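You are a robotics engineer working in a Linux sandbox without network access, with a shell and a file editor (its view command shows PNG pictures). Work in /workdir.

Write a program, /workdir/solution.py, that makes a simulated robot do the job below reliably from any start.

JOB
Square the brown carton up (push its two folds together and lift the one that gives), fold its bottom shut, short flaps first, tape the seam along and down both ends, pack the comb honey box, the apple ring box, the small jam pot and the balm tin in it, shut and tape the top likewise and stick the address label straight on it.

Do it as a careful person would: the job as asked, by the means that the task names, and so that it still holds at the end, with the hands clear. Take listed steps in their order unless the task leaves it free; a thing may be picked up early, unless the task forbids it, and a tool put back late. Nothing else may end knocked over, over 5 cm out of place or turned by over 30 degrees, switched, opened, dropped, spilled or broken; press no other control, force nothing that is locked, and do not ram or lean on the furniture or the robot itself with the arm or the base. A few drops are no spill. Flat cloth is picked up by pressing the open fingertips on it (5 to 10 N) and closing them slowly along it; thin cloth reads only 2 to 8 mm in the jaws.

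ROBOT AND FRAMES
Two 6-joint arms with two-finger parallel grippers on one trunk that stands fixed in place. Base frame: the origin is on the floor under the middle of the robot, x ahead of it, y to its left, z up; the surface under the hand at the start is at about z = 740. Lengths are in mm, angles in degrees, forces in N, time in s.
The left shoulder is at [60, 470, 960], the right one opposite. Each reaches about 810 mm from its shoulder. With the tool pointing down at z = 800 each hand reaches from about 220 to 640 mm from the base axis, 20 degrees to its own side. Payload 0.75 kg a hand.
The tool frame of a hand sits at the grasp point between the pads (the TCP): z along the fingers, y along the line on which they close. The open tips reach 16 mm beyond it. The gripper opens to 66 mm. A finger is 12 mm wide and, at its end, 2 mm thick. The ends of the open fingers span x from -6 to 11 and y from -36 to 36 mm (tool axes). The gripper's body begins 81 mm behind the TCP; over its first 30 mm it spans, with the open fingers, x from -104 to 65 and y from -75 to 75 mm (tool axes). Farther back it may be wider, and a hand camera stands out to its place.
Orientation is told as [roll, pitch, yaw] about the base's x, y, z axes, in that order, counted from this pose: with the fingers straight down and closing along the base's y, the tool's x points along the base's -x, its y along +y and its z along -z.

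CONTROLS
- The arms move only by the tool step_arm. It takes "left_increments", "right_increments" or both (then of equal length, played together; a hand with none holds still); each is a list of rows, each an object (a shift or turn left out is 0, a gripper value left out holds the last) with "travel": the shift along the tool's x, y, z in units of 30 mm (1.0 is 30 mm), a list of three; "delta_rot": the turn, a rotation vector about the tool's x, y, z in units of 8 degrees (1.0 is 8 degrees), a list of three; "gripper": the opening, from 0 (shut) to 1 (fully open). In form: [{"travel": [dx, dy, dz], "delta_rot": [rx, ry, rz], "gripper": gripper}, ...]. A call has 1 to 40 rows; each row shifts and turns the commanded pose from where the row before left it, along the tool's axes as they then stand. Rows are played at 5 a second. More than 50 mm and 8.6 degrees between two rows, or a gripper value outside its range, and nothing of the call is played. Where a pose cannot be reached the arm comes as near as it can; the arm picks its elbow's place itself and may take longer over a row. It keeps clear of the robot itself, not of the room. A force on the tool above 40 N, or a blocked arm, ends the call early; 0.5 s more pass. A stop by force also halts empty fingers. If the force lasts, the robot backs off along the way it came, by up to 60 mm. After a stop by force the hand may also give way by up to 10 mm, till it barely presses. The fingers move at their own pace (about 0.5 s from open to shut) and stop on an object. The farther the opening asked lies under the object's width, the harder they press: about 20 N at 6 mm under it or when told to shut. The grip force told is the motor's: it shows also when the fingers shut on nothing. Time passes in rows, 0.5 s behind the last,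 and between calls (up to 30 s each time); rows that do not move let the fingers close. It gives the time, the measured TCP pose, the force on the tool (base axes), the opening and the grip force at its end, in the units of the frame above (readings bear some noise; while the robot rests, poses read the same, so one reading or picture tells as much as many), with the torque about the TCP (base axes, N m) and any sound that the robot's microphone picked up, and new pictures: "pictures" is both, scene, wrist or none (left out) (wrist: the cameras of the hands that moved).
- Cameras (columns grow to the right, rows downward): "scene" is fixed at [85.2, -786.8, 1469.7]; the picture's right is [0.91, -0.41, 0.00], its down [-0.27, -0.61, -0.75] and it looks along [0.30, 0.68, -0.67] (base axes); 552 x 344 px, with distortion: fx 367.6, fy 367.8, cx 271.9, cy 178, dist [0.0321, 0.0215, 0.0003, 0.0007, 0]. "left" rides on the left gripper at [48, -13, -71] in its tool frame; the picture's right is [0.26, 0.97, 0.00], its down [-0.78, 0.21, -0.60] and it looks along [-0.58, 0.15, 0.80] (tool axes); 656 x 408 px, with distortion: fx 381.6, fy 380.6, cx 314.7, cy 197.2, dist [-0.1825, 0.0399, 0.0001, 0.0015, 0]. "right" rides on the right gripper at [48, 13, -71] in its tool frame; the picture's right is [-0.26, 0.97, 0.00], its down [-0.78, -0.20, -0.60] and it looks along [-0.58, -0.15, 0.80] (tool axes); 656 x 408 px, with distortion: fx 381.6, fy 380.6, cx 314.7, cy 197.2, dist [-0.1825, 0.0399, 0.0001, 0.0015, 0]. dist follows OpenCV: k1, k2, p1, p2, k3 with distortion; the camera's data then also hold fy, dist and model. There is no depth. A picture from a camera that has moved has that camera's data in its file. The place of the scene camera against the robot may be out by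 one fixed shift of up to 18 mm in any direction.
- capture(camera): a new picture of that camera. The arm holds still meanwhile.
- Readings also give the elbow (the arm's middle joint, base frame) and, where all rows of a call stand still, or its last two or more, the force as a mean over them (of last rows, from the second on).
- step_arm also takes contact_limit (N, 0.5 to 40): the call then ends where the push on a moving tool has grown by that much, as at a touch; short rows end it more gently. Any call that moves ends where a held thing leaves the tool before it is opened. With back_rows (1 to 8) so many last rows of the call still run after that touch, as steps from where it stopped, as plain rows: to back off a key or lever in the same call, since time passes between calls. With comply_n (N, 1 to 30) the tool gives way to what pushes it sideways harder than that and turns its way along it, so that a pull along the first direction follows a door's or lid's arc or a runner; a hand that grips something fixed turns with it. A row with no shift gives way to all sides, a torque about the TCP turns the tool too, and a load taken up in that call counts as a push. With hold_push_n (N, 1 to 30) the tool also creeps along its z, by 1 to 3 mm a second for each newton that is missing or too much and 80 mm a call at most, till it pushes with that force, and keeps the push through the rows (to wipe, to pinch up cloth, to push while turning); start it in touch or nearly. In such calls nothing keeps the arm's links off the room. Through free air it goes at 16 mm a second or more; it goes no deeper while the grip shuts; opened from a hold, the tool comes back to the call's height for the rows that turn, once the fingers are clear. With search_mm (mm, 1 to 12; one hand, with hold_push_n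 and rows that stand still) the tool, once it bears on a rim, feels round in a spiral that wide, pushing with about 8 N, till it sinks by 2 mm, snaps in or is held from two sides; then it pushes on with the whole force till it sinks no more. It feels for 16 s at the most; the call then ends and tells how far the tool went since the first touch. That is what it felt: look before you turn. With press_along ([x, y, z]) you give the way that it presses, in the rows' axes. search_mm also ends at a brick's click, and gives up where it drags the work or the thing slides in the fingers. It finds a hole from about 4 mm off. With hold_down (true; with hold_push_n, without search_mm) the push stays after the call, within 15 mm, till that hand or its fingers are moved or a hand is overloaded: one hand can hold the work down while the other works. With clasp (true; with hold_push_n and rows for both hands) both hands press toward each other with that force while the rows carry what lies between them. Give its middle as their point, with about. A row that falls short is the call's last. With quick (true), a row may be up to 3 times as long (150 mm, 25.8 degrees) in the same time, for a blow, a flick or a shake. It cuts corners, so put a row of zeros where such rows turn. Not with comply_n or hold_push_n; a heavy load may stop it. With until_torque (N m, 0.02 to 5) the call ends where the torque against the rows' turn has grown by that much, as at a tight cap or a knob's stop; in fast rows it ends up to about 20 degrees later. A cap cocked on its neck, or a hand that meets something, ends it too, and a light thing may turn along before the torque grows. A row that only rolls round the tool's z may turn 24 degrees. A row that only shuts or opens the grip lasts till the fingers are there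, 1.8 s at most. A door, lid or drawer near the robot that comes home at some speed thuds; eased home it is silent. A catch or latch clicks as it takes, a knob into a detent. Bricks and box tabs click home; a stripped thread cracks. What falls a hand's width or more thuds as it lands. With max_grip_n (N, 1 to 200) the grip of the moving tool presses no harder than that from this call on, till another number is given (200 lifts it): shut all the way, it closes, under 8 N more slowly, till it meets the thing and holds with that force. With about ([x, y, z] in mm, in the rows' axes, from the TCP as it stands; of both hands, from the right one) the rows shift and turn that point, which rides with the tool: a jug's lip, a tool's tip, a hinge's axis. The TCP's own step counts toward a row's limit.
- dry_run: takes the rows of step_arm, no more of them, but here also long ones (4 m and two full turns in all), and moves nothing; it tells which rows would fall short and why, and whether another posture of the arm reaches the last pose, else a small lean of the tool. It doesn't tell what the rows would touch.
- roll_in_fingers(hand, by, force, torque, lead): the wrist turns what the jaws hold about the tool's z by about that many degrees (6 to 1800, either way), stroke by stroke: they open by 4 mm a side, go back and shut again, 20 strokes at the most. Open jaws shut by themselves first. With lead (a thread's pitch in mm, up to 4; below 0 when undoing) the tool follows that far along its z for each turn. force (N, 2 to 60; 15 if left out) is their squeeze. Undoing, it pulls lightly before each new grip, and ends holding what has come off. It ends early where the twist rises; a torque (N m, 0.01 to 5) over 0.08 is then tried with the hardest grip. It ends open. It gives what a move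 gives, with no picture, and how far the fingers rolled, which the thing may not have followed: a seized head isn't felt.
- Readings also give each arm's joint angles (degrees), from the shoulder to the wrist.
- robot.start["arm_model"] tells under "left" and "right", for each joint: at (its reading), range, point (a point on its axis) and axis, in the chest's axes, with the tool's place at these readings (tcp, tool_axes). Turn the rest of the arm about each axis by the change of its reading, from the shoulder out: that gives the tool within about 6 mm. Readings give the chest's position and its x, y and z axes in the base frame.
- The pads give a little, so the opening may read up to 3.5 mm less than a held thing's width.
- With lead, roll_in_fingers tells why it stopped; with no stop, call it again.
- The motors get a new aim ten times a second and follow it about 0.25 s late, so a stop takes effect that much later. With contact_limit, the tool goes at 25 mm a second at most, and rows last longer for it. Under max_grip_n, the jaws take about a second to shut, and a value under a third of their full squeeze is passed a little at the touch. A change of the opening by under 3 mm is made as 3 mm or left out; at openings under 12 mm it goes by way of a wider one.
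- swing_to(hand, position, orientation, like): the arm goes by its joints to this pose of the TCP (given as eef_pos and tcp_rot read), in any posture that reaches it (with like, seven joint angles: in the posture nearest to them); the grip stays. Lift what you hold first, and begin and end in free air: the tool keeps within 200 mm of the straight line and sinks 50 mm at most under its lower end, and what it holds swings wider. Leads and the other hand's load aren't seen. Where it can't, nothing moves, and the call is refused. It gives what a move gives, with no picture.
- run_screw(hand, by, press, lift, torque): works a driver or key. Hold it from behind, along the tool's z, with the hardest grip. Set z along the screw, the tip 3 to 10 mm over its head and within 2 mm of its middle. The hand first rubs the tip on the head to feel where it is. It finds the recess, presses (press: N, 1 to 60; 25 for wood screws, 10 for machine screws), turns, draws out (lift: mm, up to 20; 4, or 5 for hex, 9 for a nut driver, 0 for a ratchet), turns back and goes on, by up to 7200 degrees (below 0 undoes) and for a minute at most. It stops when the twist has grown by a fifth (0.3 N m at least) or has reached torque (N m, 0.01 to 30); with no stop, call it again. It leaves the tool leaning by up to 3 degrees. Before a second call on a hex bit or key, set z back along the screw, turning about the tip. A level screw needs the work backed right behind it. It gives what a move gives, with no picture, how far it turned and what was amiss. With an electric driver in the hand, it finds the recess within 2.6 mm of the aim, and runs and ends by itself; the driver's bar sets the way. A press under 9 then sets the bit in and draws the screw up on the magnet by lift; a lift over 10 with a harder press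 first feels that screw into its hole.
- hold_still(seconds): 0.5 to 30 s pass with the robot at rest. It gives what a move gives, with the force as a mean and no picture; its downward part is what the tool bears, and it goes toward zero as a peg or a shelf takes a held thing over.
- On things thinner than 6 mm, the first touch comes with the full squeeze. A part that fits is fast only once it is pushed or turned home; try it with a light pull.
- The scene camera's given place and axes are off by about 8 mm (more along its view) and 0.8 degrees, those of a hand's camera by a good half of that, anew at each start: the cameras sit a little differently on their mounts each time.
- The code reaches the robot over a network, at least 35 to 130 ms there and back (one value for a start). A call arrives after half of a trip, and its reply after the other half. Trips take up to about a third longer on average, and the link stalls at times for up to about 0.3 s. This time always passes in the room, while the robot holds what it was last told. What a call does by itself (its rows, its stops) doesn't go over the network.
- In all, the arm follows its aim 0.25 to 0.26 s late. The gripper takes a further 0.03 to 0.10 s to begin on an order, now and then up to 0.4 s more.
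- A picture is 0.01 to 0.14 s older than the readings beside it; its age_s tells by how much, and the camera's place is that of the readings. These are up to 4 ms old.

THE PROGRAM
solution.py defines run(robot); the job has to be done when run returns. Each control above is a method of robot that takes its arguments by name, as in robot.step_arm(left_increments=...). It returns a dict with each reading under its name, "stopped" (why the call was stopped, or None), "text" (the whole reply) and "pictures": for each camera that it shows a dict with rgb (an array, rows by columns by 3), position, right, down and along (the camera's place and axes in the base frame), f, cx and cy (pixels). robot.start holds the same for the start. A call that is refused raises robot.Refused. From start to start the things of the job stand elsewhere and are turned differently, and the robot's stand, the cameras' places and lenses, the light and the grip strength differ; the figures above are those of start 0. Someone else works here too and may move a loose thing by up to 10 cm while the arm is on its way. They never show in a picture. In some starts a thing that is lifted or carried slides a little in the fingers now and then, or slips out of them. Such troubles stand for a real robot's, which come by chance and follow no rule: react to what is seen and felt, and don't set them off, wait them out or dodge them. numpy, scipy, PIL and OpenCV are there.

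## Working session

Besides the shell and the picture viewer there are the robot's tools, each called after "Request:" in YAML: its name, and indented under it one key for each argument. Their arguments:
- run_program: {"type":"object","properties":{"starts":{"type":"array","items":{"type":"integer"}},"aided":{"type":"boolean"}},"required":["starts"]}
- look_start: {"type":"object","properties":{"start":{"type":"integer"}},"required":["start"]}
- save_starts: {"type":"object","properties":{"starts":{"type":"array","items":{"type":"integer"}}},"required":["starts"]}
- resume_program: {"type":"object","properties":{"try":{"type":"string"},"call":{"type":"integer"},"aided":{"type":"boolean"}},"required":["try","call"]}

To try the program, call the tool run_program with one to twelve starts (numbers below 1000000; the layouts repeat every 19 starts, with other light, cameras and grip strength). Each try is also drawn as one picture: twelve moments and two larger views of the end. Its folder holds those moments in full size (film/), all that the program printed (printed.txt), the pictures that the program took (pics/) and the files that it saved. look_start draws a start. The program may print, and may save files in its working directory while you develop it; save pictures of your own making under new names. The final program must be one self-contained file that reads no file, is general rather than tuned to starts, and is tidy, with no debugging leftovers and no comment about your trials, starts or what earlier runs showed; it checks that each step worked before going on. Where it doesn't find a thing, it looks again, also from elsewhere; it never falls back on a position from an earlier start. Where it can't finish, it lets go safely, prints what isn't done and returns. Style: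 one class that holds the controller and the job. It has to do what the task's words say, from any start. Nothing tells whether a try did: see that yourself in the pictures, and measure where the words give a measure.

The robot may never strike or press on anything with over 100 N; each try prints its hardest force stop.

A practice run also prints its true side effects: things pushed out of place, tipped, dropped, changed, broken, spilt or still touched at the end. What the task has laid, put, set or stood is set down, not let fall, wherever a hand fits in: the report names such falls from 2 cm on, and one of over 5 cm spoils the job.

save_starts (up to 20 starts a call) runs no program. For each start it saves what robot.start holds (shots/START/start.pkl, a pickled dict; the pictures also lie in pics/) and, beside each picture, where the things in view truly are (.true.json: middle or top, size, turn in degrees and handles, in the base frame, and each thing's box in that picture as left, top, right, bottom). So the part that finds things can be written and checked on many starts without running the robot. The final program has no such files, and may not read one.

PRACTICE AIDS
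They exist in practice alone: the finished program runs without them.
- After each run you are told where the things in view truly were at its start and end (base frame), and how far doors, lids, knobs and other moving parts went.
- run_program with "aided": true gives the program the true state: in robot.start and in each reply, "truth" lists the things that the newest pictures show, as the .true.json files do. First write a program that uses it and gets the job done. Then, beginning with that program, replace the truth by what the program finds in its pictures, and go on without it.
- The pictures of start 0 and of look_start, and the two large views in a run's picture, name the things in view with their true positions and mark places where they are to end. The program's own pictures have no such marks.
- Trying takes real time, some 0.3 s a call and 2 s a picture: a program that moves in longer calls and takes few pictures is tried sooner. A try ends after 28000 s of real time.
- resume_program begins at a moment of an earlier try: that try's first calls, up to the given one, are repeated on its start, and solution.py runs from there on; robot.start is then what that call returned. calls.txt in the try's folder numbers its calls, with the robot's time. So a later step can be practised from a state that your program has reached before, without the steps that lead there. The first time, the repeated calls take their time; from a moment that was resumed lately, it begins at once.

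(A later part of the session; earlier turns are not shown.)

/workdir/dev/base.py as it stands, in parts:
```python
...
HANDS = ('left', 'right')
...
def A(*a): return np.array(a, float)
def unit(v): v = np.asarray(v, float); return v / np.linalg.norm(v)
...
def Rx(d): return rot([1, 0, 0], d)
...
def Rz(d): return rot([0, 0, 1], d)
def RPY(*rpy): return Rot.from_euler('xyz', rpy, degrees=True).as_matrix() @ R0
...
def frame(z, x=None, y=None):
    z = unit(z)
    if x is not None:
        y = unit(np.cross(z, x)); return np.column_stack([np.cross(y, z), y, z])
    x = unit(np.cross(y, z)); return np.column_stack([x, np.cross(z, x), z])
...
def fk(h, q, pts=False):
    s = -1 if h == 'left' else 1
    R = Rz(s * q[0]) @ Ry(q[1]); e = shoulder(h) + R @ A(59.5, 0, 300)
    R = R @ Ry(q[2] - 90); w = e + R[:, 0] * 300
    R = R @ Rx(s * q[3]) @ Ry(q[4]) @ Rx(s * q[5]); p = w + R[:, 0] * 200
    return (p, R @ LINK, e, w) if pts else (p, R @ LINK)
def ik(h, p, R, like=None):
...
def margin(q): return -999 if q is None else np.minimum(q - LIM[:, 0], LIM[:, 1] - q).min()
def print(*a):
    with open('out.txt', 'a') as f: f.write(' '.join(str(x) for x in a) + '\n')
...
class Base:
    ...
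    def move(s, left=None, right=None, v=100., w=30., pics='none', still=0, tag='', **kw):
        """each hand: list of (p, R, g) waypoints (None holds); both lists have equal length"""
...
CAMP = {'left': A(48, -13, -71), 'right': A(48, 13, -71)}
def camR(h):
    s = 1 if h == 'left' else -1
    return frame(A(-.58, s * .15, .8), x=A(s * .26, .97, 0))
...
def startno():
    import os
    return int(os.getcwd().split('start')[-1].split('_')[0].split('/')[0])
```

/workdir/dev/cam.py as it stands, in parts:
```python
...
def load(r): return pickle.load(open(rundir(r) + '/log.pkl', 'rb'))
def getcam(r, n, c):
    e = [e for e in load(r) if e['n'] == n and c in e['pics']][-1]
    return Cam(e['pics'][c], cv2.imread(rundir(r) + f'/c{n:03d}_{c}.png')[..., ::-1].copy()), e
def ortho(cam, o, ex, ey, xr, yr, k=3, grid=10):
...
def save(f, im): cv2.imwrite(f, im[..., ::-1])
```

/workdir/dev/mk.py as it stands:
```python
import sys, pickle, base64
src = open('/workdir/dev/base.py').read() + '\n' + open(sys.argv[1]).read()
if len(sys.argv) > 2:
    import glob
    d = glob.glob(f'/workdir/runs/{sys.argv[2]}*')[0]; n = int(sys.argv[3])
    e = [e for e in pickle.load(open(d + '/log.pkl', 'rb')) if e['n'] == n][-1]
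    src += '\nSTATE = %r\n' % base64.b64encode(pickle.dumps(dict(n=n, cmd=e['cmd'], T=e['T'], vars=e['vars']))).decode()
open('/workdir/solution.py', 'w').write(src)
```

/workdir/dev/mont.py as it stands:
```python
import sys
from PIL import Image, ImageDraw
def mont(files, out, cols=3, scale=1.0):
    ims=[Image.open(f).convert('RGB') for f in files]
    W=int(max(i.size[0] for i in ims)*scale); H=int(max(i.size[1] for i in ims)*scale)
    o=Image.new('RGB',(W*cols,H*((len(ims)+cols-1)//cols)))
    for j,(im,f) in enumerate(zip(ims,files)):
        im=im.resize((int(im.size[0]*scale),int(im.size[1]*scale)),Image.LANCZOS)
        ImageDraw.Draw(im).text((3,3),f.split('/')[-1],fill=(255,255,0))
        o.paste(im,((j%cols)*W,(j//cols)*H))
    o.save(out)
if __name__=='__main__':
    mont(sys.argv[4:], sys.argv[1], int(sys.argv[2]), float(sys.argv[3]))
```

Request:
run_program:
  starts: [5,24,43]
  aided: true

```text
start 5: the program ran to its end; ended at 15 s after 10 calls; force stops 0; side effects: none; picture: runs/007_start5/film.png
truly, at the start (base frame, mm): brown carton middle [358.0, -145.0, 742.0], turned -90.0 degrees; comb honey box middle [253.0, 70.0, 755.0], turned -87.0 degrees; brown carton inside top [313.0, -145.0, 828.0], turned -90.0 degrees; apple ring box middle [380.0, 79.0, 758.0], turned 174.0 degrees; small jam pot middle [292.0, 238.0, 759.0], turned 8.0 degrees; balm tin middle [435.0, 207.0, 753.0], turned -171.0 degrees; address label middle [503.0, 100.0, 815.0], turned -90.0 degrees; label feeder middle [529.0, 100.0, 777.0], turned -90.0 degrees; brown carton left wall middle [358.0, -110.0, 749.0], turned to 2.0 degrees (shut 90.0, open 0.0); brown carton left bottom flap middle [268.0, -110.0, 749.0], turned to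 0.0 degrees (shut 90.0, open 0.0); brown carton front bottom flap middle [264.0, -145.0, 742.0], turned to 0.0 degrees (shut 90.0, open 0.0); brown carton left top flap middle [448.0, -110.0, 749.0], turned to 0.0 degrees (shut 90.0, open 0.0); brown carton back wall middle [358.0, -315.0, 752.0], turned to 178.0 degrees (shut 90.0, open 0.0); brown carton back bottom flap middle [264.0, -315.0, 752.0], turned to 0.0 degrees (shut 90.0, open 0.0); brown carton front top flap middle [452.0, -145.0, 742.0], turned to 0.0 degrees (shut 90.0, open 0.0); brown carton back top flap middle [452.0, -315.0, 752.0], turned to 0.0 degrees (shut 90.0, open 0.0)
truly, at the end (base frame, mm): comb honey box middle [253.0, 70.0, 755.0], turned -87.0 degrees; brown carton inside top [313.0, -145.0, 828.0], turned -90.0 degrees; apple ring box middle [380.0, 79.0, 758.0], turned 174.0 degrees; small jam pot middle [292.0, 238.0, 759.0], turned 8.0 degrees; balm tin middle [435.0, 207.0, 753.0], turned -171.0 degrees; address label middle [503.0, 100.0, 815.0], turned -90.0 degrees; brown carton left top flap middle [448.0, -110.0, 749.0], turned to 0.0 degrees (shut 90.0, open 0.0); brown carton front top flap middle [452.0, -145.0, 742.0], turned to 0.0 degrees (shut 90.0, open 0.0); brown carton left wall middle [358.0, -110.0, 749.0], turned to 2.0 degrees (shut 90.0, open 0.0); brown carton left bottom flap middle [268.0, -110.0, 749.0], turned to 0.0 degrees (shut 90.0, open 0.0); brown carton front bottom flap middle [264.0, -145.0, 742.0], turned to 0.0 degrees (shut 90.0, open 0.0); brown carton back top flap middle [452.0, -315.0, 752.0], turned to 0.0 degrees (shut 90.0, open 0.0); brown carton back wall middle [358.0, -315.0, 752.0], turned to 178.0 degrees (shut 90.0,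 open 0.0); brown carton back bottom flap middle [264.0, -315.0, 752.0], turned to 0.0 degrees (shut 90.0, open 0.0); label feeder middle [529.0, 100.0, 777.0], turned -90.0 degrees; leaflet middle [737.0, -250.0, 873.0], turned -90.0 degrees
truly, parts that move: brown carton left wall turns from 90 (shut) to 0 (open) degrees: 2 at the start, 2 to 2 on the way, 2 at the end; brown carton left bottom flap turns from 90 (shut) to 0 (open) degrees: 0 at the start, 0 to 0 on the way, 0 at the end; brown carton front bottom flap turns from 90 (shut) to 0 (open) degrees: 0 at the start, 0 to 0 on the way, 0 at the end; brown carton left top flap turns from 90 (shut) to 0 (open) degrees: 0 at the start, 0 to 0 on the way, 0 at the end; brown carton back wall turns from 90 (shut) to 0 (open) degrees: 178 at the start, 178 to 178 on the way, 178 at the end; brown carton back bottom flap turns from 90 (shut) to 0 (open) degrees: 0 at the start, 0 to 0 on the way, 0 at the end; brown carton front top flap turns from 90 (shut) to 0 (open) degrees: 0 at the start, 0 to 0 on the way, 0 at the end; brown carton back top flap turns from 90 (shut) to 0 (open) degrees: 0 at the start, 0 to 0 on the way, 0 at the end

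start 24: the program ran to its end; ended at 36 s after 18 calls; force stops 0; side effects: none; picture: runs/007_start24/film.png
truly, at the start (base frame, mm): brown carton middle [358.0, -145.0, 742.0], turned -90.0 degrees; comb honey box middle [253.0, 70.0, 755.0], turned -87.0 degrees; brown carton inside top [313.0, -145.0, 828.0], turned -90.0 degrees; apple ring box middle [380.0, 79.0, 758.0], turned 174.0 degrees; small jam pot middle [292.0, 238.0, 759.0], turned 8.0 degrees; balm tin middle [435.0, 207.0, 753.0], turned -171.0 degrees; address label middle [503.0, 100.0, 815.0], turned -90.0 degrees; label feeder middle [529.0, 100.0, 777.0], turned -90.0 degrees; brown carton left bottom flap middle [268.0, -110.0, 749.0], turned to 0.0 degrees (shut 90.0, open 0.0); brown carton left wall middle [358.0, -110.0, 749.0], turned to 2.0 degrees (shut 90.0, open 0.0); brown carton front bottom flap middle [264.0, -145.0, 742.0], turned to 0.0 degrees (shut 90.0, open 0.0); brown carton back bottom flap middle [264.0, -315.0, 752.0], turned to 0.0 degrees (shut 90.0, open 0.0); brown carton back wall middle [358.0, -315.0, 752.0], turned to 178.0 degrees (shut 90.0, open 0.0); brown carton left top flap middle [448.0, -110.0, 749.0], turned to 0.0 degrees (shut 90.0, open 0.0); brown carton front top flap middle [452.0, -145.0, 742.0], turned to 0.0 degrees (shut 90.0, open 0.0); brown carton right bottom flap middle [268.0, -350.0, 745.0], turned to -0.0 degrees (shut 90.0, open 0.0)
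truly, at the end (base frame, mm): brown carton middle [354.0, -134.0, 742.0], turned -90.0 degrees; comb honey box middle [253.0, 70.0, 755.0], turned -87.0 degrees; brown carton inside top [309.0, -134.0, 828.0], turned -90.0 degrees; apple ring box middle [381.0, 81.0, 758.0], turned 174.0 degrees; small jam pot middle [292.0, 238.0, 759.0], turned 8.0 degrees; balm tin middle [435.0, 207.0, 753.0], turned -171.0 degrees; address label middle [503.0, 100.0, 815.0], turned -90.0 degrees; brown carton left wall middle [354.0, -99.0, 749.0], turned to 2.0 degrees (shut 90.0, open 0.0); brown carton left top flap middle [444.0, -99.0, 749.0], turned to 0.0 degrees (shut 90.0, open 0.0); brown carton left bottom flap middle [264.0, -98.0, 749.0], turned to 0.0 degrees (shut 90.0, open 0.0); brown carton front top flap middle [448.0, -134.0, 742.0], turned to 0.0 degrees (shut 90.0, open 0.0); brown carton right wall middle [353.0, -339.0, 745.0], turned to 2.0 degrees (shut 90.0, open 0.0); brown carton back wall middle [353.0, -304.0, 752.0], turned to 178.0 degrees (shut 90.0, open 0.0); brown carton front bottom flap middle [260.0, -133.0, 742.0], turned to 0.0 degrees (shut 90.0, open 0.0); label feeder middle [529.0, 100.0, 777.0], turned -90.0 degrees; brown carton right bottom flap middle [263.0, -338.0, 745.0], turned to -0.1 degrees (shut 90.0, open 0.0)
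truly, parts that move: brown carton left bottom flap turns from 90 (shut) to 0 (open) degrees: 0 at the start, 0 to 0 on the way, 0 at the end; brown carton left wall turns from 90 (shut) to 0 (open) degrees: 2 at the start, 2 to 2 on the way, 2 at the end; brown carton front bottom flap turns from 90 (shut) to 0 (open) degrees: 0 at the start, 0 to 0 on the way, 0 at the end; brown carton back bottom flap turns from 90 (shut) to 0 (open) degrees: 0 at the start, 0 to 0.1 on the way, 0.1 at the end; brown carton back wall turns from 90 (shut) to 0 (open) degrees: 178 at the start, 178 to 178 on the way, 178 at the end; brown carton left top flap turns from 90 (shut) to 0 (open) degrees: 0 at the start, 0 to 0 on the way, 0 at the end; brown carton front top flap turns from 90 (shut) to 0 (open) degrees: 0 at the start, 0 to 0 on the way, 0 at the end; brown carton right bottom flap turns from 90 (shut) to 0 (open) degrees: -0 at the start, -0.1 to -0 on the way, -0.1 at the end

start 43: the program ran to its end; ended at 37 s after 18 calls; force stops 0; side effects: none; picture: runs/007_start43/film.png
truly, at the start (base frame, mm): brown carton middle [358.0, -145.0, 742.0], turned -90.0 degrees; comb honey box middle [253.0, 70.0, 755.0], turned -87.0 degrees; brown carton inside top [313.0, -145.0, 828.0], turned -90.0 degrees; apple ring box middle [380.0, 79.0, 758.0], turned 174.0 degrees; small jam pot middle [292.0, 238.0, 759.0], turned 8.0 degrees; balm tin middle [435.0, 207.0, 753.0], turned -171.0 degrees; address label middle [503.0, 100.0, 815.0], turned -90.0 degrees; label feeder middle [529.0, 100.0, 777.0], turned -90.0 degrees; brown carton left wall middle [358.0, -110.0, 749.0], turned to 2.0 degrees (shut 90.0, open 0.0); brown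 carton left bottom flap middle [268.0, -110.0, 749.0], turned to 0.0 degrees (shut 90.0, open 0.0); brown carton front bottom flap middle [264.0, -145.0, 742.0], turned to 0.0 degrees (shut 90.0, open 0.0); brown carton left top flap middle [448.0, -110.0, 749.0], turned to 0.0 degrees (shut 90.0, open 0.0); brown carton front top flap middle [452.0, -145.0, 742.0], turned to 0.0 degrees (shut 90.0, open 0.0); brown carton back wall middle [358.0, -315.0, 752.0], turned to 178.0 degrees (shut 90.0, open 0.0); brown carton back bottom flap middle [264.0, -315.0, 752.0], turned to 0.0 degrees (shut 90.0, open 0.0); brown carton back top flap middle [452.0, -315.0, 752.0], turned to 0.0 degrees (shut 90.0, open 0.0)
truly, at the end (base frame, mm): brown carton middle [359.0, -129.0, 742.0], turned -91.0 degrees; comb honey box middle [253.0, 70.0, 755.0], turned -87.0 degrees; brown carton inside top [314.0, -129.0, 828.0], turned -91.0 degrees; apple ring box middle [381.0, 80.0, 758.0], turned 174.0 degrees; small jam pot middle [292.0, 238.0, 759.0], turned 8.0 degrees; balm tin middle [435.0, 207.0, 753.0], turned -171.0 degrees; address label middle [503.0, 100.0, 815.0], turned -90.0 degrees; brown carton left wall middle [359.0, -94.0, 749.0], turned to 2.0 degrees (shut 90.0, open 0.0); brown carton left top flap middle [449.0, -95.0, 749.0], turned to 0.0 degrees (shut 90.0, open 0.0); brown carton left bottom flap middle [269.0, -93.0, 749.0], turned to 0.0 degrees (shut 90.0, open 0.0); brown carton front top flap middle [453.0, -131.0, 742.0], turned to 0.0 degrees (shut 90.0, open 0.0); brown carton front bottom flap middle [265.0, -128.0, 742.0], turned to 0.0 degrees (shut 90.0, open 0.0); label feeder middle [529.0, 100.0, 777.0], turned -90.0 degrees;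 brown carton back wall middle [356.0, -299.0, 752.0], turned to 178.0 degrees (shut 90.0, open 0.0); brown carton back bottom flap middle [262.0, -298.0, 752.0], turned to 0.1 degrees (shut 90.0, open 0.0); brown carton right bottom flap middle [266.0, -333.0, 745.0], turned to -0.1 degrees (shut 90.0, open 0.0)
truly, parts that move: brown carton left wall turns from 90 (shut) to 0 (open) degrees: 2 at the start, 2 to 2 on the way, 2 at the end; brown carton left bottom flap turns from 90 (shut) to 0 (open) degrees: 0 at the start, 0 to 0 on the way, 0 at the end; brown carton front bottom flap turns from 90 (shut) to 0 (open) degrees: 0 at the start, 0 to 0 on the way, 0 at the end; brown carton left top flap turns from 90 (shut) to 0 (open) degrees: 0 at the start, 0 to 0 on the way, 0 at the end; brown carton front top flap turns from 90 (shut) to 0 (open) degrees: 0 at the start, 0 to 0 on the way, 0 at the end; brown carton back wall turns from 90 (shut) to 0 (open) degrees: 178 at the start, 178 to 178 on the way, 178 at the end; brown carton back bottom flap turns from 90 (shut) to 0 (open) degrees: 0 at the start, 0 to 0.1 on the way, 0.1 at the end; brown carton back top flap turns from 90 (shut) to 0 (open) degrees: 0 at the start, 0 to 0.1 on the way, 0.1 at the end
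```

```bash
cd /workdir; for d in $(ls -d runs/* | tail -3); do echo $d; cat $d/out.txt | cut -c1-230 | grep -v '^   q'; done; python3 dev/mont.py v/m.png 3 1 $(ls runs/007_start5/c*_left.png | tail -n +2)
```

```text
runs/007_start24
#1 3s L[355.9  2.5 805.5] e[-2.1 1.4 2.5] F[-6.6 8.1 1.5] g65.9 R[ 355.6 -455.1 824.1] e[-2.4 4.8 0.2] F[-8.1 2.5 2.2] g65.9 C[358, -145, 742] y-90.0 t0 W2.0 b[l0 r-0 f0 b0] t[l0 r-0 f0] 
#2 6s L[357.1  0.7 757.3] e[-0.9 -0.4 4.3] F[-5.4 6.5 4. ] g65.9 C[358, -145, 742] y-90.0 t0 W2.0 b[l0 r-0 f0 b0] t[l0 r-0 f0] 
#3 10s R[ 362.2 -456.6 760.1] e[0. 0. 0.] F[ 3.3 -0.9 5.2] g65.9 C[358, -145, 742] y-90.0 t0 W2.0 b[l0 r-0 f0 b0] t[l0 r-0 f0 b0]  STOP stopped in row 7 (right hand): the force on the tool changed by as much as was asked; the comm
#4 11s L[360. -14.2 760.3] e[ 2. -0.3 10.3] F[-6.6 11.2 2. ] g65.9 R[ 363.6 -442.6 760.8] e[ 1.4 -1.  0.7] F[ 0.7 -1.5 1.5] g65.9 C[357, -143, 742] y-90.0 t0 W2.0 b[l0 r-0 f0 b0] t[l0 r-0 f0 b0] 
#5 12s R[ 362.8 -437.6 760.7] e[ 0.6 -1. -2.4] F[ 3.3 -1.2 -3.6] g65.9 C[356, -139, 742] y-90.0 t0 W2.0 b[l0 r-0 f0 b0] t[l0 r-0 f0 b0] 
#6 13s R[ 361.6 -432.3 760.5] e[-0.6 -0.7 -5.6] F[ 6. -1.7 -6.2] g65.9 C[355, -133, 742] y-90.0 t0 W2.0 b[l0 r-0 f0 b0] t[l0 r-0 f0 b0] 
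#7 14s R[ 361.9 -430.3 763. ] e[-0.3 -3.7 -6.1] F[ 5.7 -4.4 -8.3] g65.9 C[355, -132, 742] y-90.0 t0 W2.0 b[l0 r-0 f0 b0] t[l0 r-0 f0 b0] 
#8 16s R[ 357.1 -434.  778.4] e[-0.9 -0.1 -5.2] F[ 7.3 0.9 -5.4] g65.9 C[354, -132, 742] y-90.0 t0 W2.0 b[l0 r-0 f0 b0] t[l0 r-0 f0 b0] 
#9 17s R[ 353.9 -426.9 803. ] e[-4.1 1.1 -6.3] F[ 2.3 1.1 -6.2] g65.9 C[354, -132, 742] y-90.0 t0 W2.0 b[l0 r-0 f0 b0] t[l0 r-0 f0 b0] 
#10 19s R[ 352. -401.4 847.5] e[-6.  0.9 -7. ] F[-2.4 1.6 -6.5] g65.9 C[354, -132, 742] y-90.0 t0 W2.0 b[l0 r-0 f0 b0] t[l0 r-0 f0 b0] 
#11 21s R[ 354.6 -373.7 873.7] e[-3.4 -1. -6.6] F[ 2.5 -0.5 -5.5] g65.9 C[354, -132, 742] y-90.0 t0 W2.0 b[l0 r-0 f0 b0] t[l0 r-0 f0 b0] 
#12 23s L[355.3 -11.8 762.7] e[-2.7 -2.9 -2.3] F[ 5. -7.9 -4.2] g65.9 C[354, -134, 742] y-90.0 t0 W2.0 b[l0 r-0 f0 b0] t[l0 r-0 f0 b0] 
#13 24s R[ 359.4 -338.5 897. ] e[ 1.4 -2.1 -0. ] F[ 4.1 -1.2 0. ] g65.9 C[354, -134, 742] y-90.0 t0 W2.0 b[l0 r-0 f0 b0] t[l0 r-0 f0 b0] 
#14 26s R[ 357.5 -283.8 905. ] e[-0.5 -1.9 -0.8] F[ 5.1 -1.  0.3] g65.9 C[354, -134, 742] y-90.0 t0 W2.0 b[l0 r-0 f0 b0] t[l0 r-0 f0 b0] 
#15 28s R[ 353.5 -242.9 900.8] e[-4.5 -2.5 0.4] F[-7.9 -2.4 2.5] g65.9 C[354, -134, 742] y-90.0 t0 W2.0 b[l0 r-0 f0 b0] t[l0 r-0 f0 b0] 
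#16 30s R[ 358.6 -280.7 900.1] e[ 0.6 -0.3 -0.3] F[4.7 1.1 0.3] g65.9 C[354, -134, 742] y-90.0 t0 W2.0 b[l0 r-0 f0 b0] t[l0 r-0 f0 b0] 
#17 33s R[ 353. -358.9 923.2] e[-5.  1.5 -7.2] F[-0.3 1.1 -6.4] g65.9 C[354, -134, 742] y-90.0 t0 W2.0 b[l0 r-0 f0 b0] t[l0 r-0 f0 b0] 
#18 36s wait C[354, -134, 742] y-90.0 t0 W2.0 b[l0 r-0 f0 b0] t[l0 r-0 f0 b0] 
runs/007_start43
#1 3s L[359.2  4.1 807.1] e[1.2 3. 4.1] F[-6.1 8.  2.5] g66.0 R[ 361.2 -419.2 838.7] e[3.2 3.1 4.7] F[ 2. -0.2 4.5] g66.0 C[358, -145, 742] y-90.0 t0 W2.0 b[l0 r-0 f0 b0] t[l0 r-0 f0 b0] 
#2 6s L[359.8  1.7 758.4] e[1.8 0.6 5.4] F[-2.6 4.7 3.7] g66.0 C[358, -145, 742] y-90.0 t0 W2.0 b[l0 r-0 f0 b0] t[l0 r-0 f0 b0] 
#3 10s R[ 362.3 -419.  765.9] e[0. 0. 0.] F[ 2.6 -0.3 5.4] g65.7 C[358, -145, 742] y-90.0 t0 W2.0 b[l0 r-0 f0 b0] t[l0 r-0 f0 b0]  STOP stopped in row 7 (right hand): the force on the tool changed by as much as was asked; the comm
#4 12s L[362.7 -13. 761.5] e[ 4.7 0.9 11.5] F[-6.6 10.  2.8] g66.0 R[ 361.9 -404.7 766.2] e[-0.4 -0.7 0.3] F[-1.7 -1.  0.7] g66.0 C[358, -142, 742] y-90.0 t0 W2.0 b[l0 r-0 f0 b0] t[l0 r-0 f0 b0] 
#5 13s R[ 359.8 -400.3 766.5] e[-2.5 -1.3 -2.4] F[-0.6 -1.3 -2.5] g66.0 C[358, -138, 742] y-90.0 t0 W2.0 b[l0 r-0 f0 b0] t[l0 r-0 f0 b0] 
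#6 14s R[ 357.7 -395.1 766.4] e[-4.6 -1.1 -5.5] F[ 0.2 -0.4 -5.3] g66.0 C[358, -133, 742] y-91.0 t0 W2.0 b[l0 r-0 f0 b0] t[l0 r-0 f0 b0] 
#7 15s R[ 356.6 -391.1 768.3] e[-5.7 -2.1 -6.6] F[ 0.4 -0.8 -7. ] g66.0 C[358, -128, 742] y-91.0 t0 W2.0 b[l0 r-0 f0 b0] t[l0 r-0 f0 b0] 
#8 16s R[ 357.3 -392.9 791.8] e[-0.7 -0.3 -4.9] F[ 6.8 1.3 -5.3] g66.0 C[359, -128, 742] y-91.0 t0 W2.0 b[l0 r-0 f-0 b0] t[l0 r-0 f-0 b0] 
#9 18s R[ 353.7 -388.3 819.3] e[-4.3 0.2 -6. ] F[ 2.9 0.2 -5.3] g66.0 C[359, -128, 742] y-91.0 t0 W2.0 b[l0 r-0 f-0 b0] t[l0 r-0 f-0 b0] 
#10 20s R[ 352.4 -367.7 868.3] e[-5.6 0.5 -7.5] F[-1.8 1.1 -5.2] g66.0 C[359, -128, 742] y-91.0 t0 W2.0 b[l0 r-0 f0 b0] t[l0 r-0 f-0 b0] 
#11 22s R[ 353.5 -344.5 898.3] e[-4.5 -0.8 -6.9] F[-1.2 0.5 -5.1] g66.0 C[359, -128, 742] y-91.0 t0 W2.0 b[l0 r-0 f0 b0] t[l0 r-0 f-0 b0] 
#12 23s L[357.7 -10.2 762.9] e[-0.3 -1.3 -2.1] F[ 4.1 -8.2 -4.3] g66.0 C[359, -129, 742] y-91.0 t0 W2.0 b[l0 r-0 f0 b0] t[l0 r-0 f0 b0] 
#13 25s R[ 357.1 -314.5 923.6] e[-0.9 -1. -1.4] F[ 2.8 -0.3 -0.9] g66.0 C[359, -129, 742] y-91.0 t0 W2.0 b[l0 r-0 f0 b0] t[l0 r-0 f0 b0] 
#14 27s R[ 354.7 -264.4 932. ] e[-3.3 -2. -2.6] F[-1.2 -1.9 -0.2] g66.0 C[359, -129, 742] y-91.0 t0 W2.0 b[l0 r-0 f0 b0] t[l0 r-0 f0 b0] 
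#15 29s R[ 352.8 -224.8 930.1] e[-5.2 -2.6 0.8] F[-7.7 -2.4 1.5] g66.0 C[359, -129, 742] y-91.0 t0 W2.0 b[l0 r-0 f0 b0] t[l0 r-0 f0 b0] 
#16 31s R[ 358.9 -261.6 928. ] e[ 0.9 0.6 -1.3] F[ 6.8 1.8 -0.9] g66.0 C[359, -129, 742] y-91.0 t0 W2.0 b[l0 r-0 f0 b0] t[l0 r-0 f0 b0] 
#17 34s R[ 354. -341.3 951.9] e[-4.  0.9 -7.4] F[-1.4 0.6 -5.7] g66.0 C[359, -129, 742] y-91.0 t0 W2.0 b[l0 r-0 f0 b0] t[l0 r-0 f0 b0] 
#18 37s wait C[359, -129, 742] y-91.0 t0 W2.0 b[l0 r-0 f0 b0] t[l0 r-0 f0 b0] 
runs/007_start5
#1 2s L[379.6 247.2 993.6] e[-0.4 -2.8 -6.4] F[ 9.3 -6.  2.1] g66.0 R[ 415. -150.6 904. ] e[-5. -0.6 4. ] F[-8.7 -7.3 0. ] g66.0 C[358, -145, 742] y-90.0 t0 W2.0 
#2 7s L[ 349.1  42. 1015. ] e[-0.  1.1 4.1] F[-4.  4.6 4.5] g66.0 C[358, -145, 742] y-90.0 t0 W2.0 
#3 8s R[ 417.4 -149.8 903.7] e[-2.6 0.2 3.7] F[-7.1 -6.6 -0.2] g66.0 C[358, -145, 742] y-90.0 t0 W2.0 
#5 10s R[ 417.7 -149.6 903.9] e[-2.3 0.4 3.9] F[-7. -5.3 0. ] g0.0 C[358, -145, 742] y-90.0 t0 W2.0 
#7 13s R[ 419.2 -149.7 903. ] e[-0.8 0.3 3. ] F[-7.7 -5.3 0.1] g0.0 C[358, -145, 742] y-90.0 t0 W2.0 
#9 15s R[ 419.5 -149.6 903.2] e[-0.5 0.4 3.2] F[-7.2 -6. -0.2] g65.8 C[358, -145, 742] y-90.0 t0 W2.0 
```

View /workdir/v/m.png

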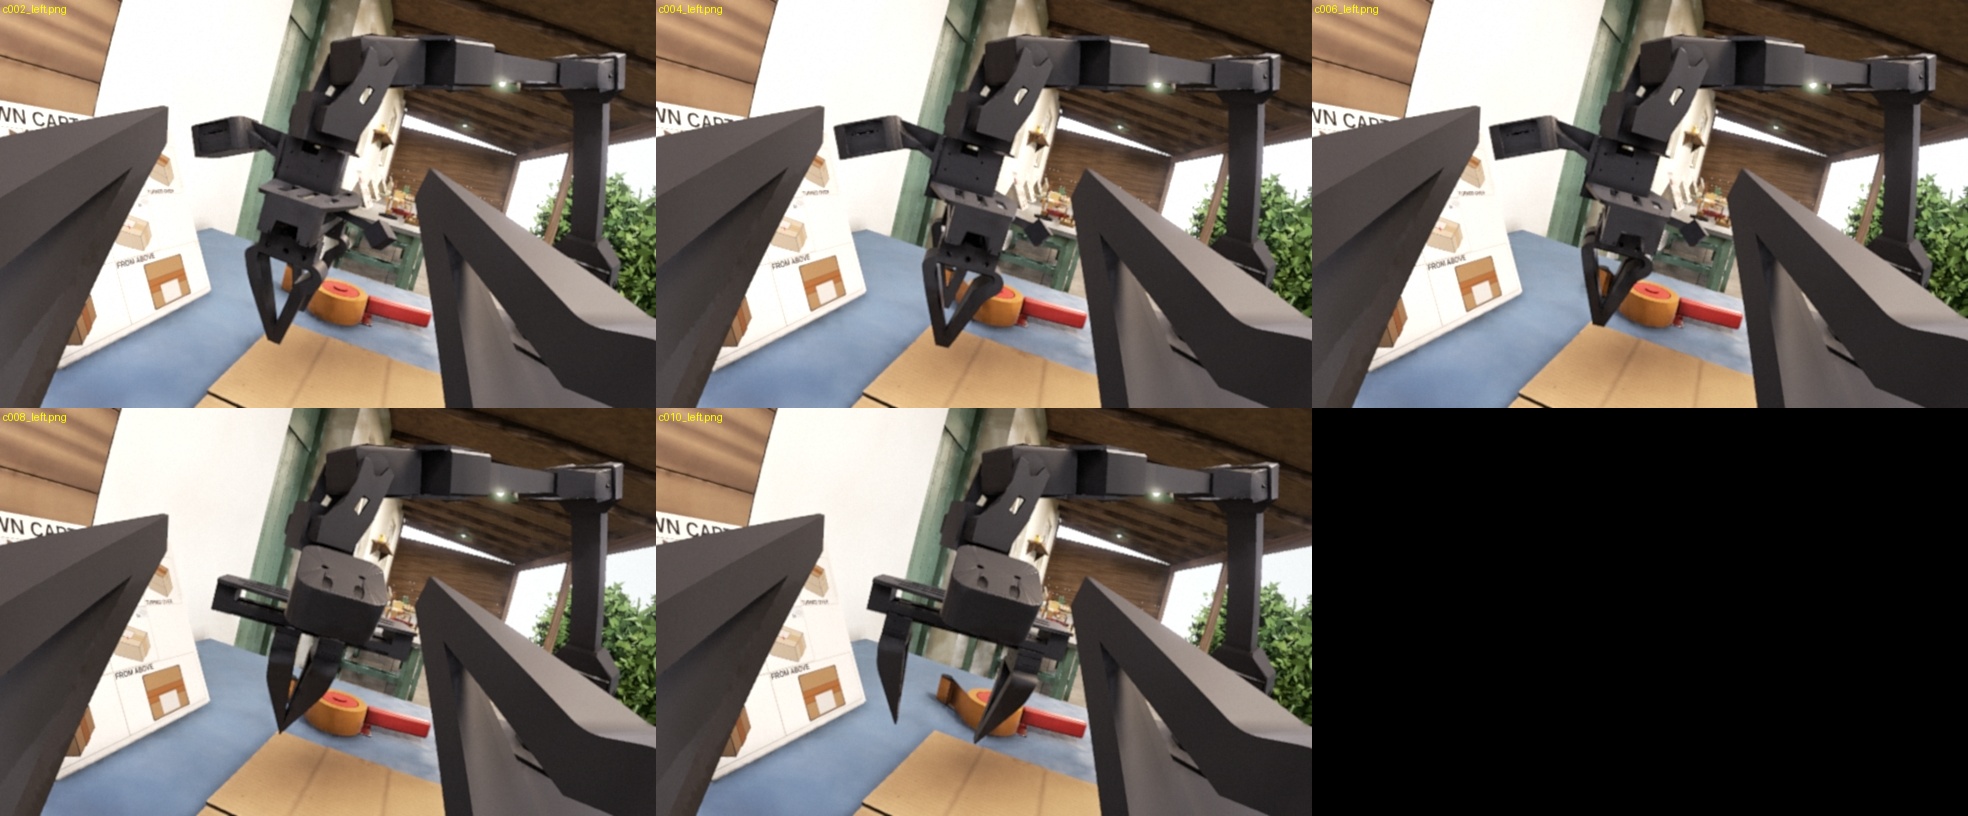

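```bash
cd /workdir && cat > /tmp/a.py <<'EOF'
import sys; sys.path.insert(0,'/workdir/dev')
from cam import *
o=[]
for n,ax in ((6,0),(8,1),(10,1)):
    cam,e=getcam('007_start5',n,'left'); cam.rgb=(255*(cam.rgb/255.)**.6).astype(np.uint8)
    L=[x for x in load('007_start5') if x['n']==n-1][0]['rep']; p=np.array(L['right_eef_pos']); R=RPY(*L['right_tcp_rot'])
    o.append(ortho(cam,p,R[:,ax],-R[:,2],(-125,100),(-40,260),k=2.5))
save('/workdir/v/m.png',np.hstack(o))
EOF
python3 /tmp/a.py; python3 dev/mont.py v/m2.png 4 .75 runs/007_start24/c00[137]_{left,right}.png runs/007_start43/c00[7]_{left,right}.png 2>&1 | tail -1
```

```text
FileNotFoundError: [Errno 2] No such file or directory: 'runs/007_start43/c00[7]_left.png'
```

View /workdir/v/m.png

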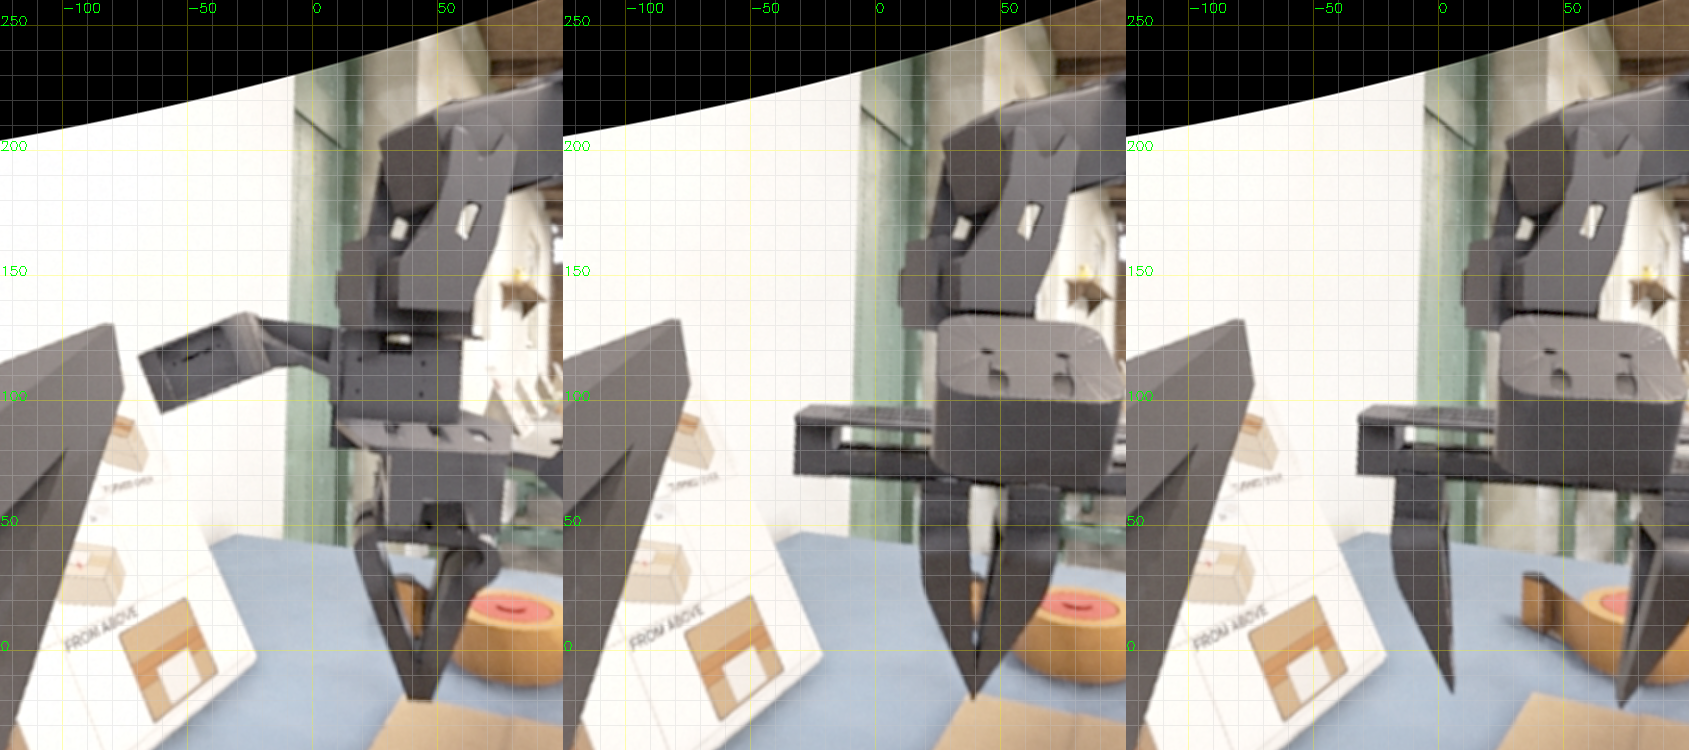

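View /workdir/v/m2.png

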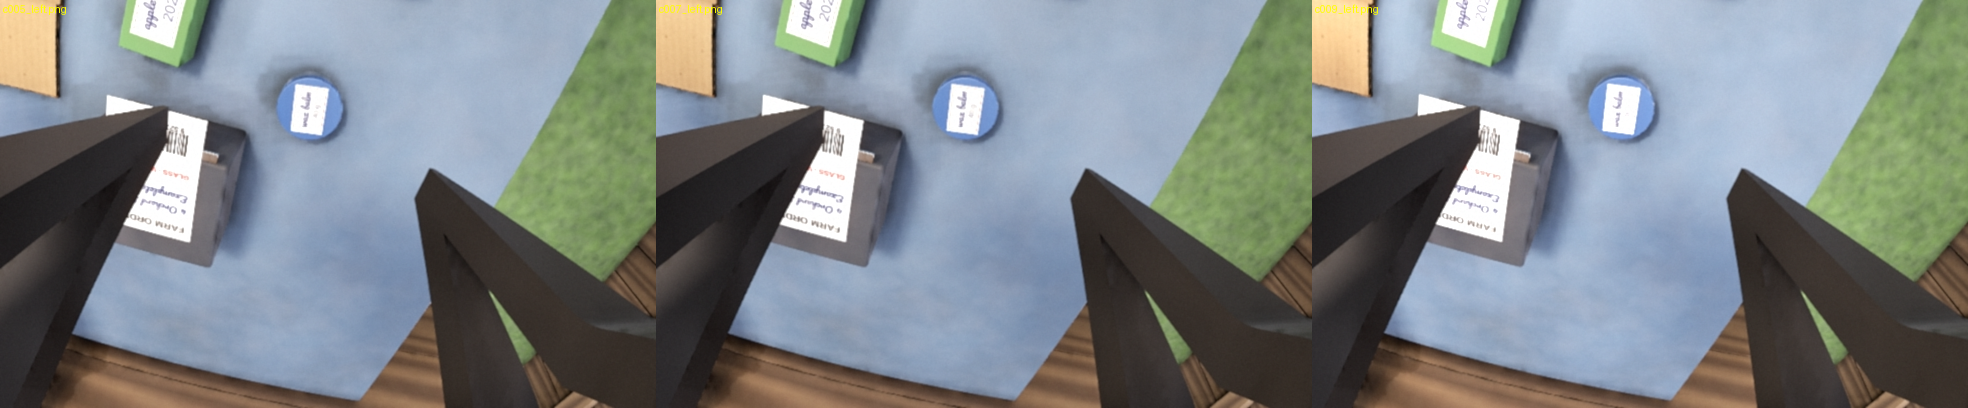

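```bash
cd /workdir && cat > /tmp/a.py <<'EOF'
import sys; sys.path.insert(0,'/workdir/dev')
from cam import *
L=load('006_start24')
for e in L[:4]:
    print(e['n'], list(e['pics']), [k for k in e['rep'] if 'left' not in k and 'right' not in k], [(t['name'][-12:],t.get('box')) for t in e['rep']['truth']][:4])
print(L[3]['pics'], L[3]['rep']['text'][:600])
EOF
python3 /tmp/a.py; ls runs/006_start24/pics | head -12;  python3 dev/mont.py v/m2.png 4 .7 runs/007_start24/c00{1,7}_{left,right}.png runs/007_start43/c00{1,7}_{left,right}.png
```

```text
0 ['scene', 'right', 'left'] ['stopped', 'text', 'clock', 'chest position', 'chest axes', 'truth', 'arm_model'] [('brown carton', None), ('mb honey box', None), ('arton inside', None), ('ple ring box', None)]
1 [] ['stopped', 'text', 'clock', 'chest position', 'chest axes', 'truth'] [('brown carton', None), ('mb honey box', None), ('arton inside', None), ('ple ring box', None)]
2 [] ['stopped', 'text', 'clock', 'chest position', 'chest axes', 'truth'] [('brown carton', None), ('mb honey box', None), ('arton inside', None), ('ple ring box', None)]
3 ['right'] ['stopped', 'text', 'taken', 'truth'] [('brown carton', None), ('mb honey box', None), ('arton inside', None), ('ple ring box', None)]
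{'right': {'position': array([ 390.9, -574.3, 1063.5]), 'right': array([ 0.6,  0.8, -0. ]), 'down': array([ 0.8, -0.6, -0. ]), 'along': array([-0.,  0., -1.]), 'f': 381.6, 'cx': 314.7, 'cy': 197.2, 'fy': 380.6, 'dist': array([-0.2,  0. ,  0. ,  0. ,  0. ]), 'model': 'radial', 'age_s': 0.084}} taken
000_left.json
000_left.png
000_right.json
000_right.png
000_scene.json
000_scene.png
004_right.json
004_right.png
006_right.json
006_right.png
008_right.json
008_right.pngTraceback (most recent call last):
  File "/workdir/dev/mont.py", line 13, in <module>
    mont(sys.argv[4:], sys.argv[1], int(sys.argv[2]), float(sys.argv[3]))
    ~~~~^^^^^^^^^^^^^^^^^^^^^^^^^^^^^^^^^^^^^^^^^^^^^^^^^^^^^^^^^^^^^^^^^
  File "/workdir/dev/mont.py", line 4, in mont
    ims=[Image.open(f).convert('RGB') for f in files]
         ~~~~~~~~~~^^^
    fp = builtins.open(filename, "rb")
FileNotFoundError: [Errno 2] No such file or directory: 'runs/007_start24/c007_left.png'
```

View /workdir/v/m2.png

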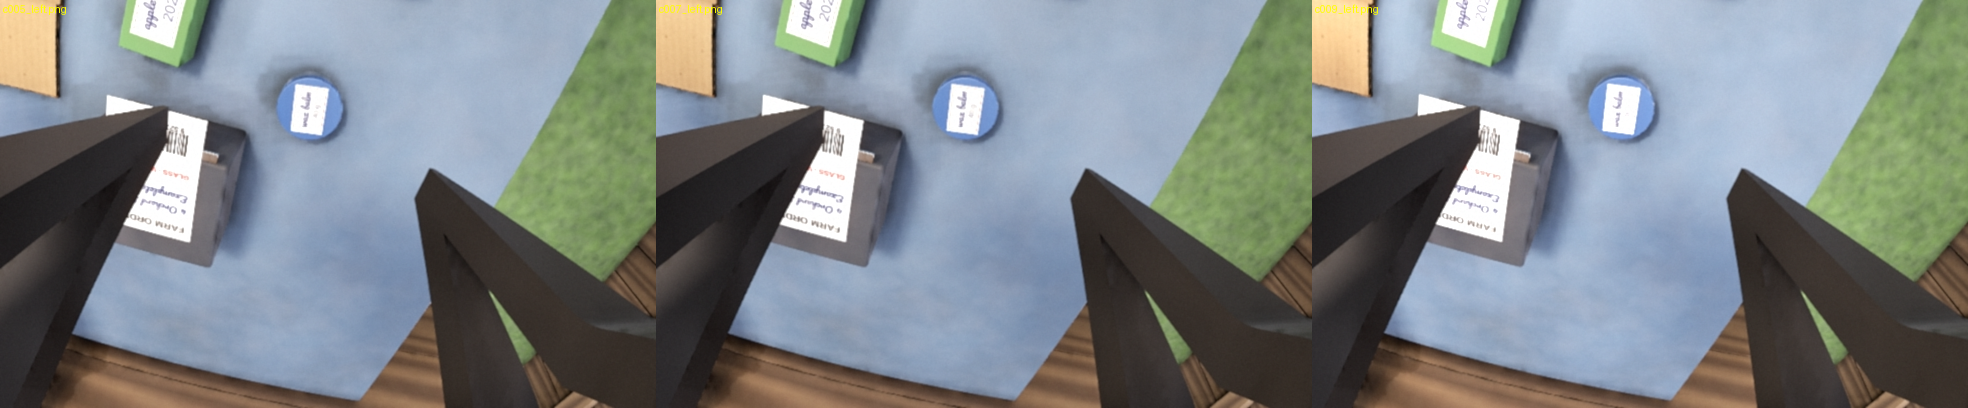

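```bash
cd /workdir && cat >> dev/base.py <<'EOF'
def jpath(b, h, q1, n=None, speed=12.):
    q0 = ik(h, *b.cmd[h], b.q(h))
    return [fk(h, q0 + (q1 - q0) * (i + 1) / n) for i in range(n)]
def jsteps(b, h, q1, v=200., w=40.):
    q0 = ik(h, *b.cmd[h], b.q(h)); P = [fk(h, q0 + (q1 - q0) * t) for t in np.linspace(0, 1, 21)]
    d = max(np.linalg.norm(P[i + 1][0] - P[i][0]) for i in range(20)) * 20
    a = max(np.degrees(Rot.from_matrix(P[i][1].T @ P[i + 1][1]).magnitude()) for i in range(20)) * 20
    return int(max(1, np.ceil(d / (v / 5) * 1.03), np.ceil(a / (w / 5) * 1.03)))
def jmove(b, left=None, right=None, v=200., w=40., g=None, **kw):
    tg = {h: q for h, q in (('left', left), ('right', right)) if q is not None}
    n = max(jsteps(b, h, q, v, w) for h, q in tg.items())
    return b.move(**{h: [(p, R, g) for p, R in jpath(b, h, q, n)] for h, q in tg.items()}, v=245, w=42.5, **kw)
EOF
cat > dev/e4.py <<'EOF'
def exp(b):
    rng = np.random.default_rng(startno())
    c = A(*b.T['brown carton']['centre']); c = c + Rz(b.T['brown carton']['yaw']) @ A(85, 0, 0)
    prev = {h: b.q(h) for h in HANDS}
    b.move(left=(A(380, c[1] + 330, 1050), RPY(0, 0, 0)), right=(A(380, c[1] - 200, 1050), RPY(0, 0, 0)), v=200, pics='wrist', still=1)
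    for k in range(14):
        tg = {}
        for h, s in (('left', 1), ('right', -1)):
            for it in range(20000):
                eye = c + A(rng.uniform(-150, 150), s * rng.uniform(110, 330), rng.uniform(200, 430))
                d = unit(c + A(rng.normal(0, 30), s * 40 + rng.normal(0, 30), 0) - eye)
                C = frame(d, y=A(0.01, 0.02, 1)) @ Rz(rng.uniform(0, 360)) @ Rx(-rng.uniform(5, 15)); R = C @ camR(h).T; p = eye - R @ CAMP[h]
                q = ik(h, p, R)
                if margin(q) < 8 or q[4] < 15 or abs(q[3]) > 120 or abs(q[5] - prev[h][5]) > 110: continue
                ok = True
                for t in (.25, .5, .75, 1):
                    pp, RR, e, w = fk(h, prev[h] + (q - prev[h]) * t, True)
                    P = np.array([pp + RR @ A(*v) for v in [(0, 36, 16), (0, -36, 16), (-110, 0, -90), (-110, 0, -135), (65, 0, -71), (0, 78, -70), (0, -78, -70), (0, 0, -230)]])
                    if P[:, 2].min() < 860 or P[:, 0].max() > 570 or P[:, 0].min() < 170 or (s * (P[:, 1] - c[1])).min() < 45: ok = False
                if ok: tg[h] = q; prev[h] = q; break
        jmove(b, **tg, pics='wrist', still=2)
EOF
python3 dev/mk.py dev/e4.py
```

```text
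(no output)
```

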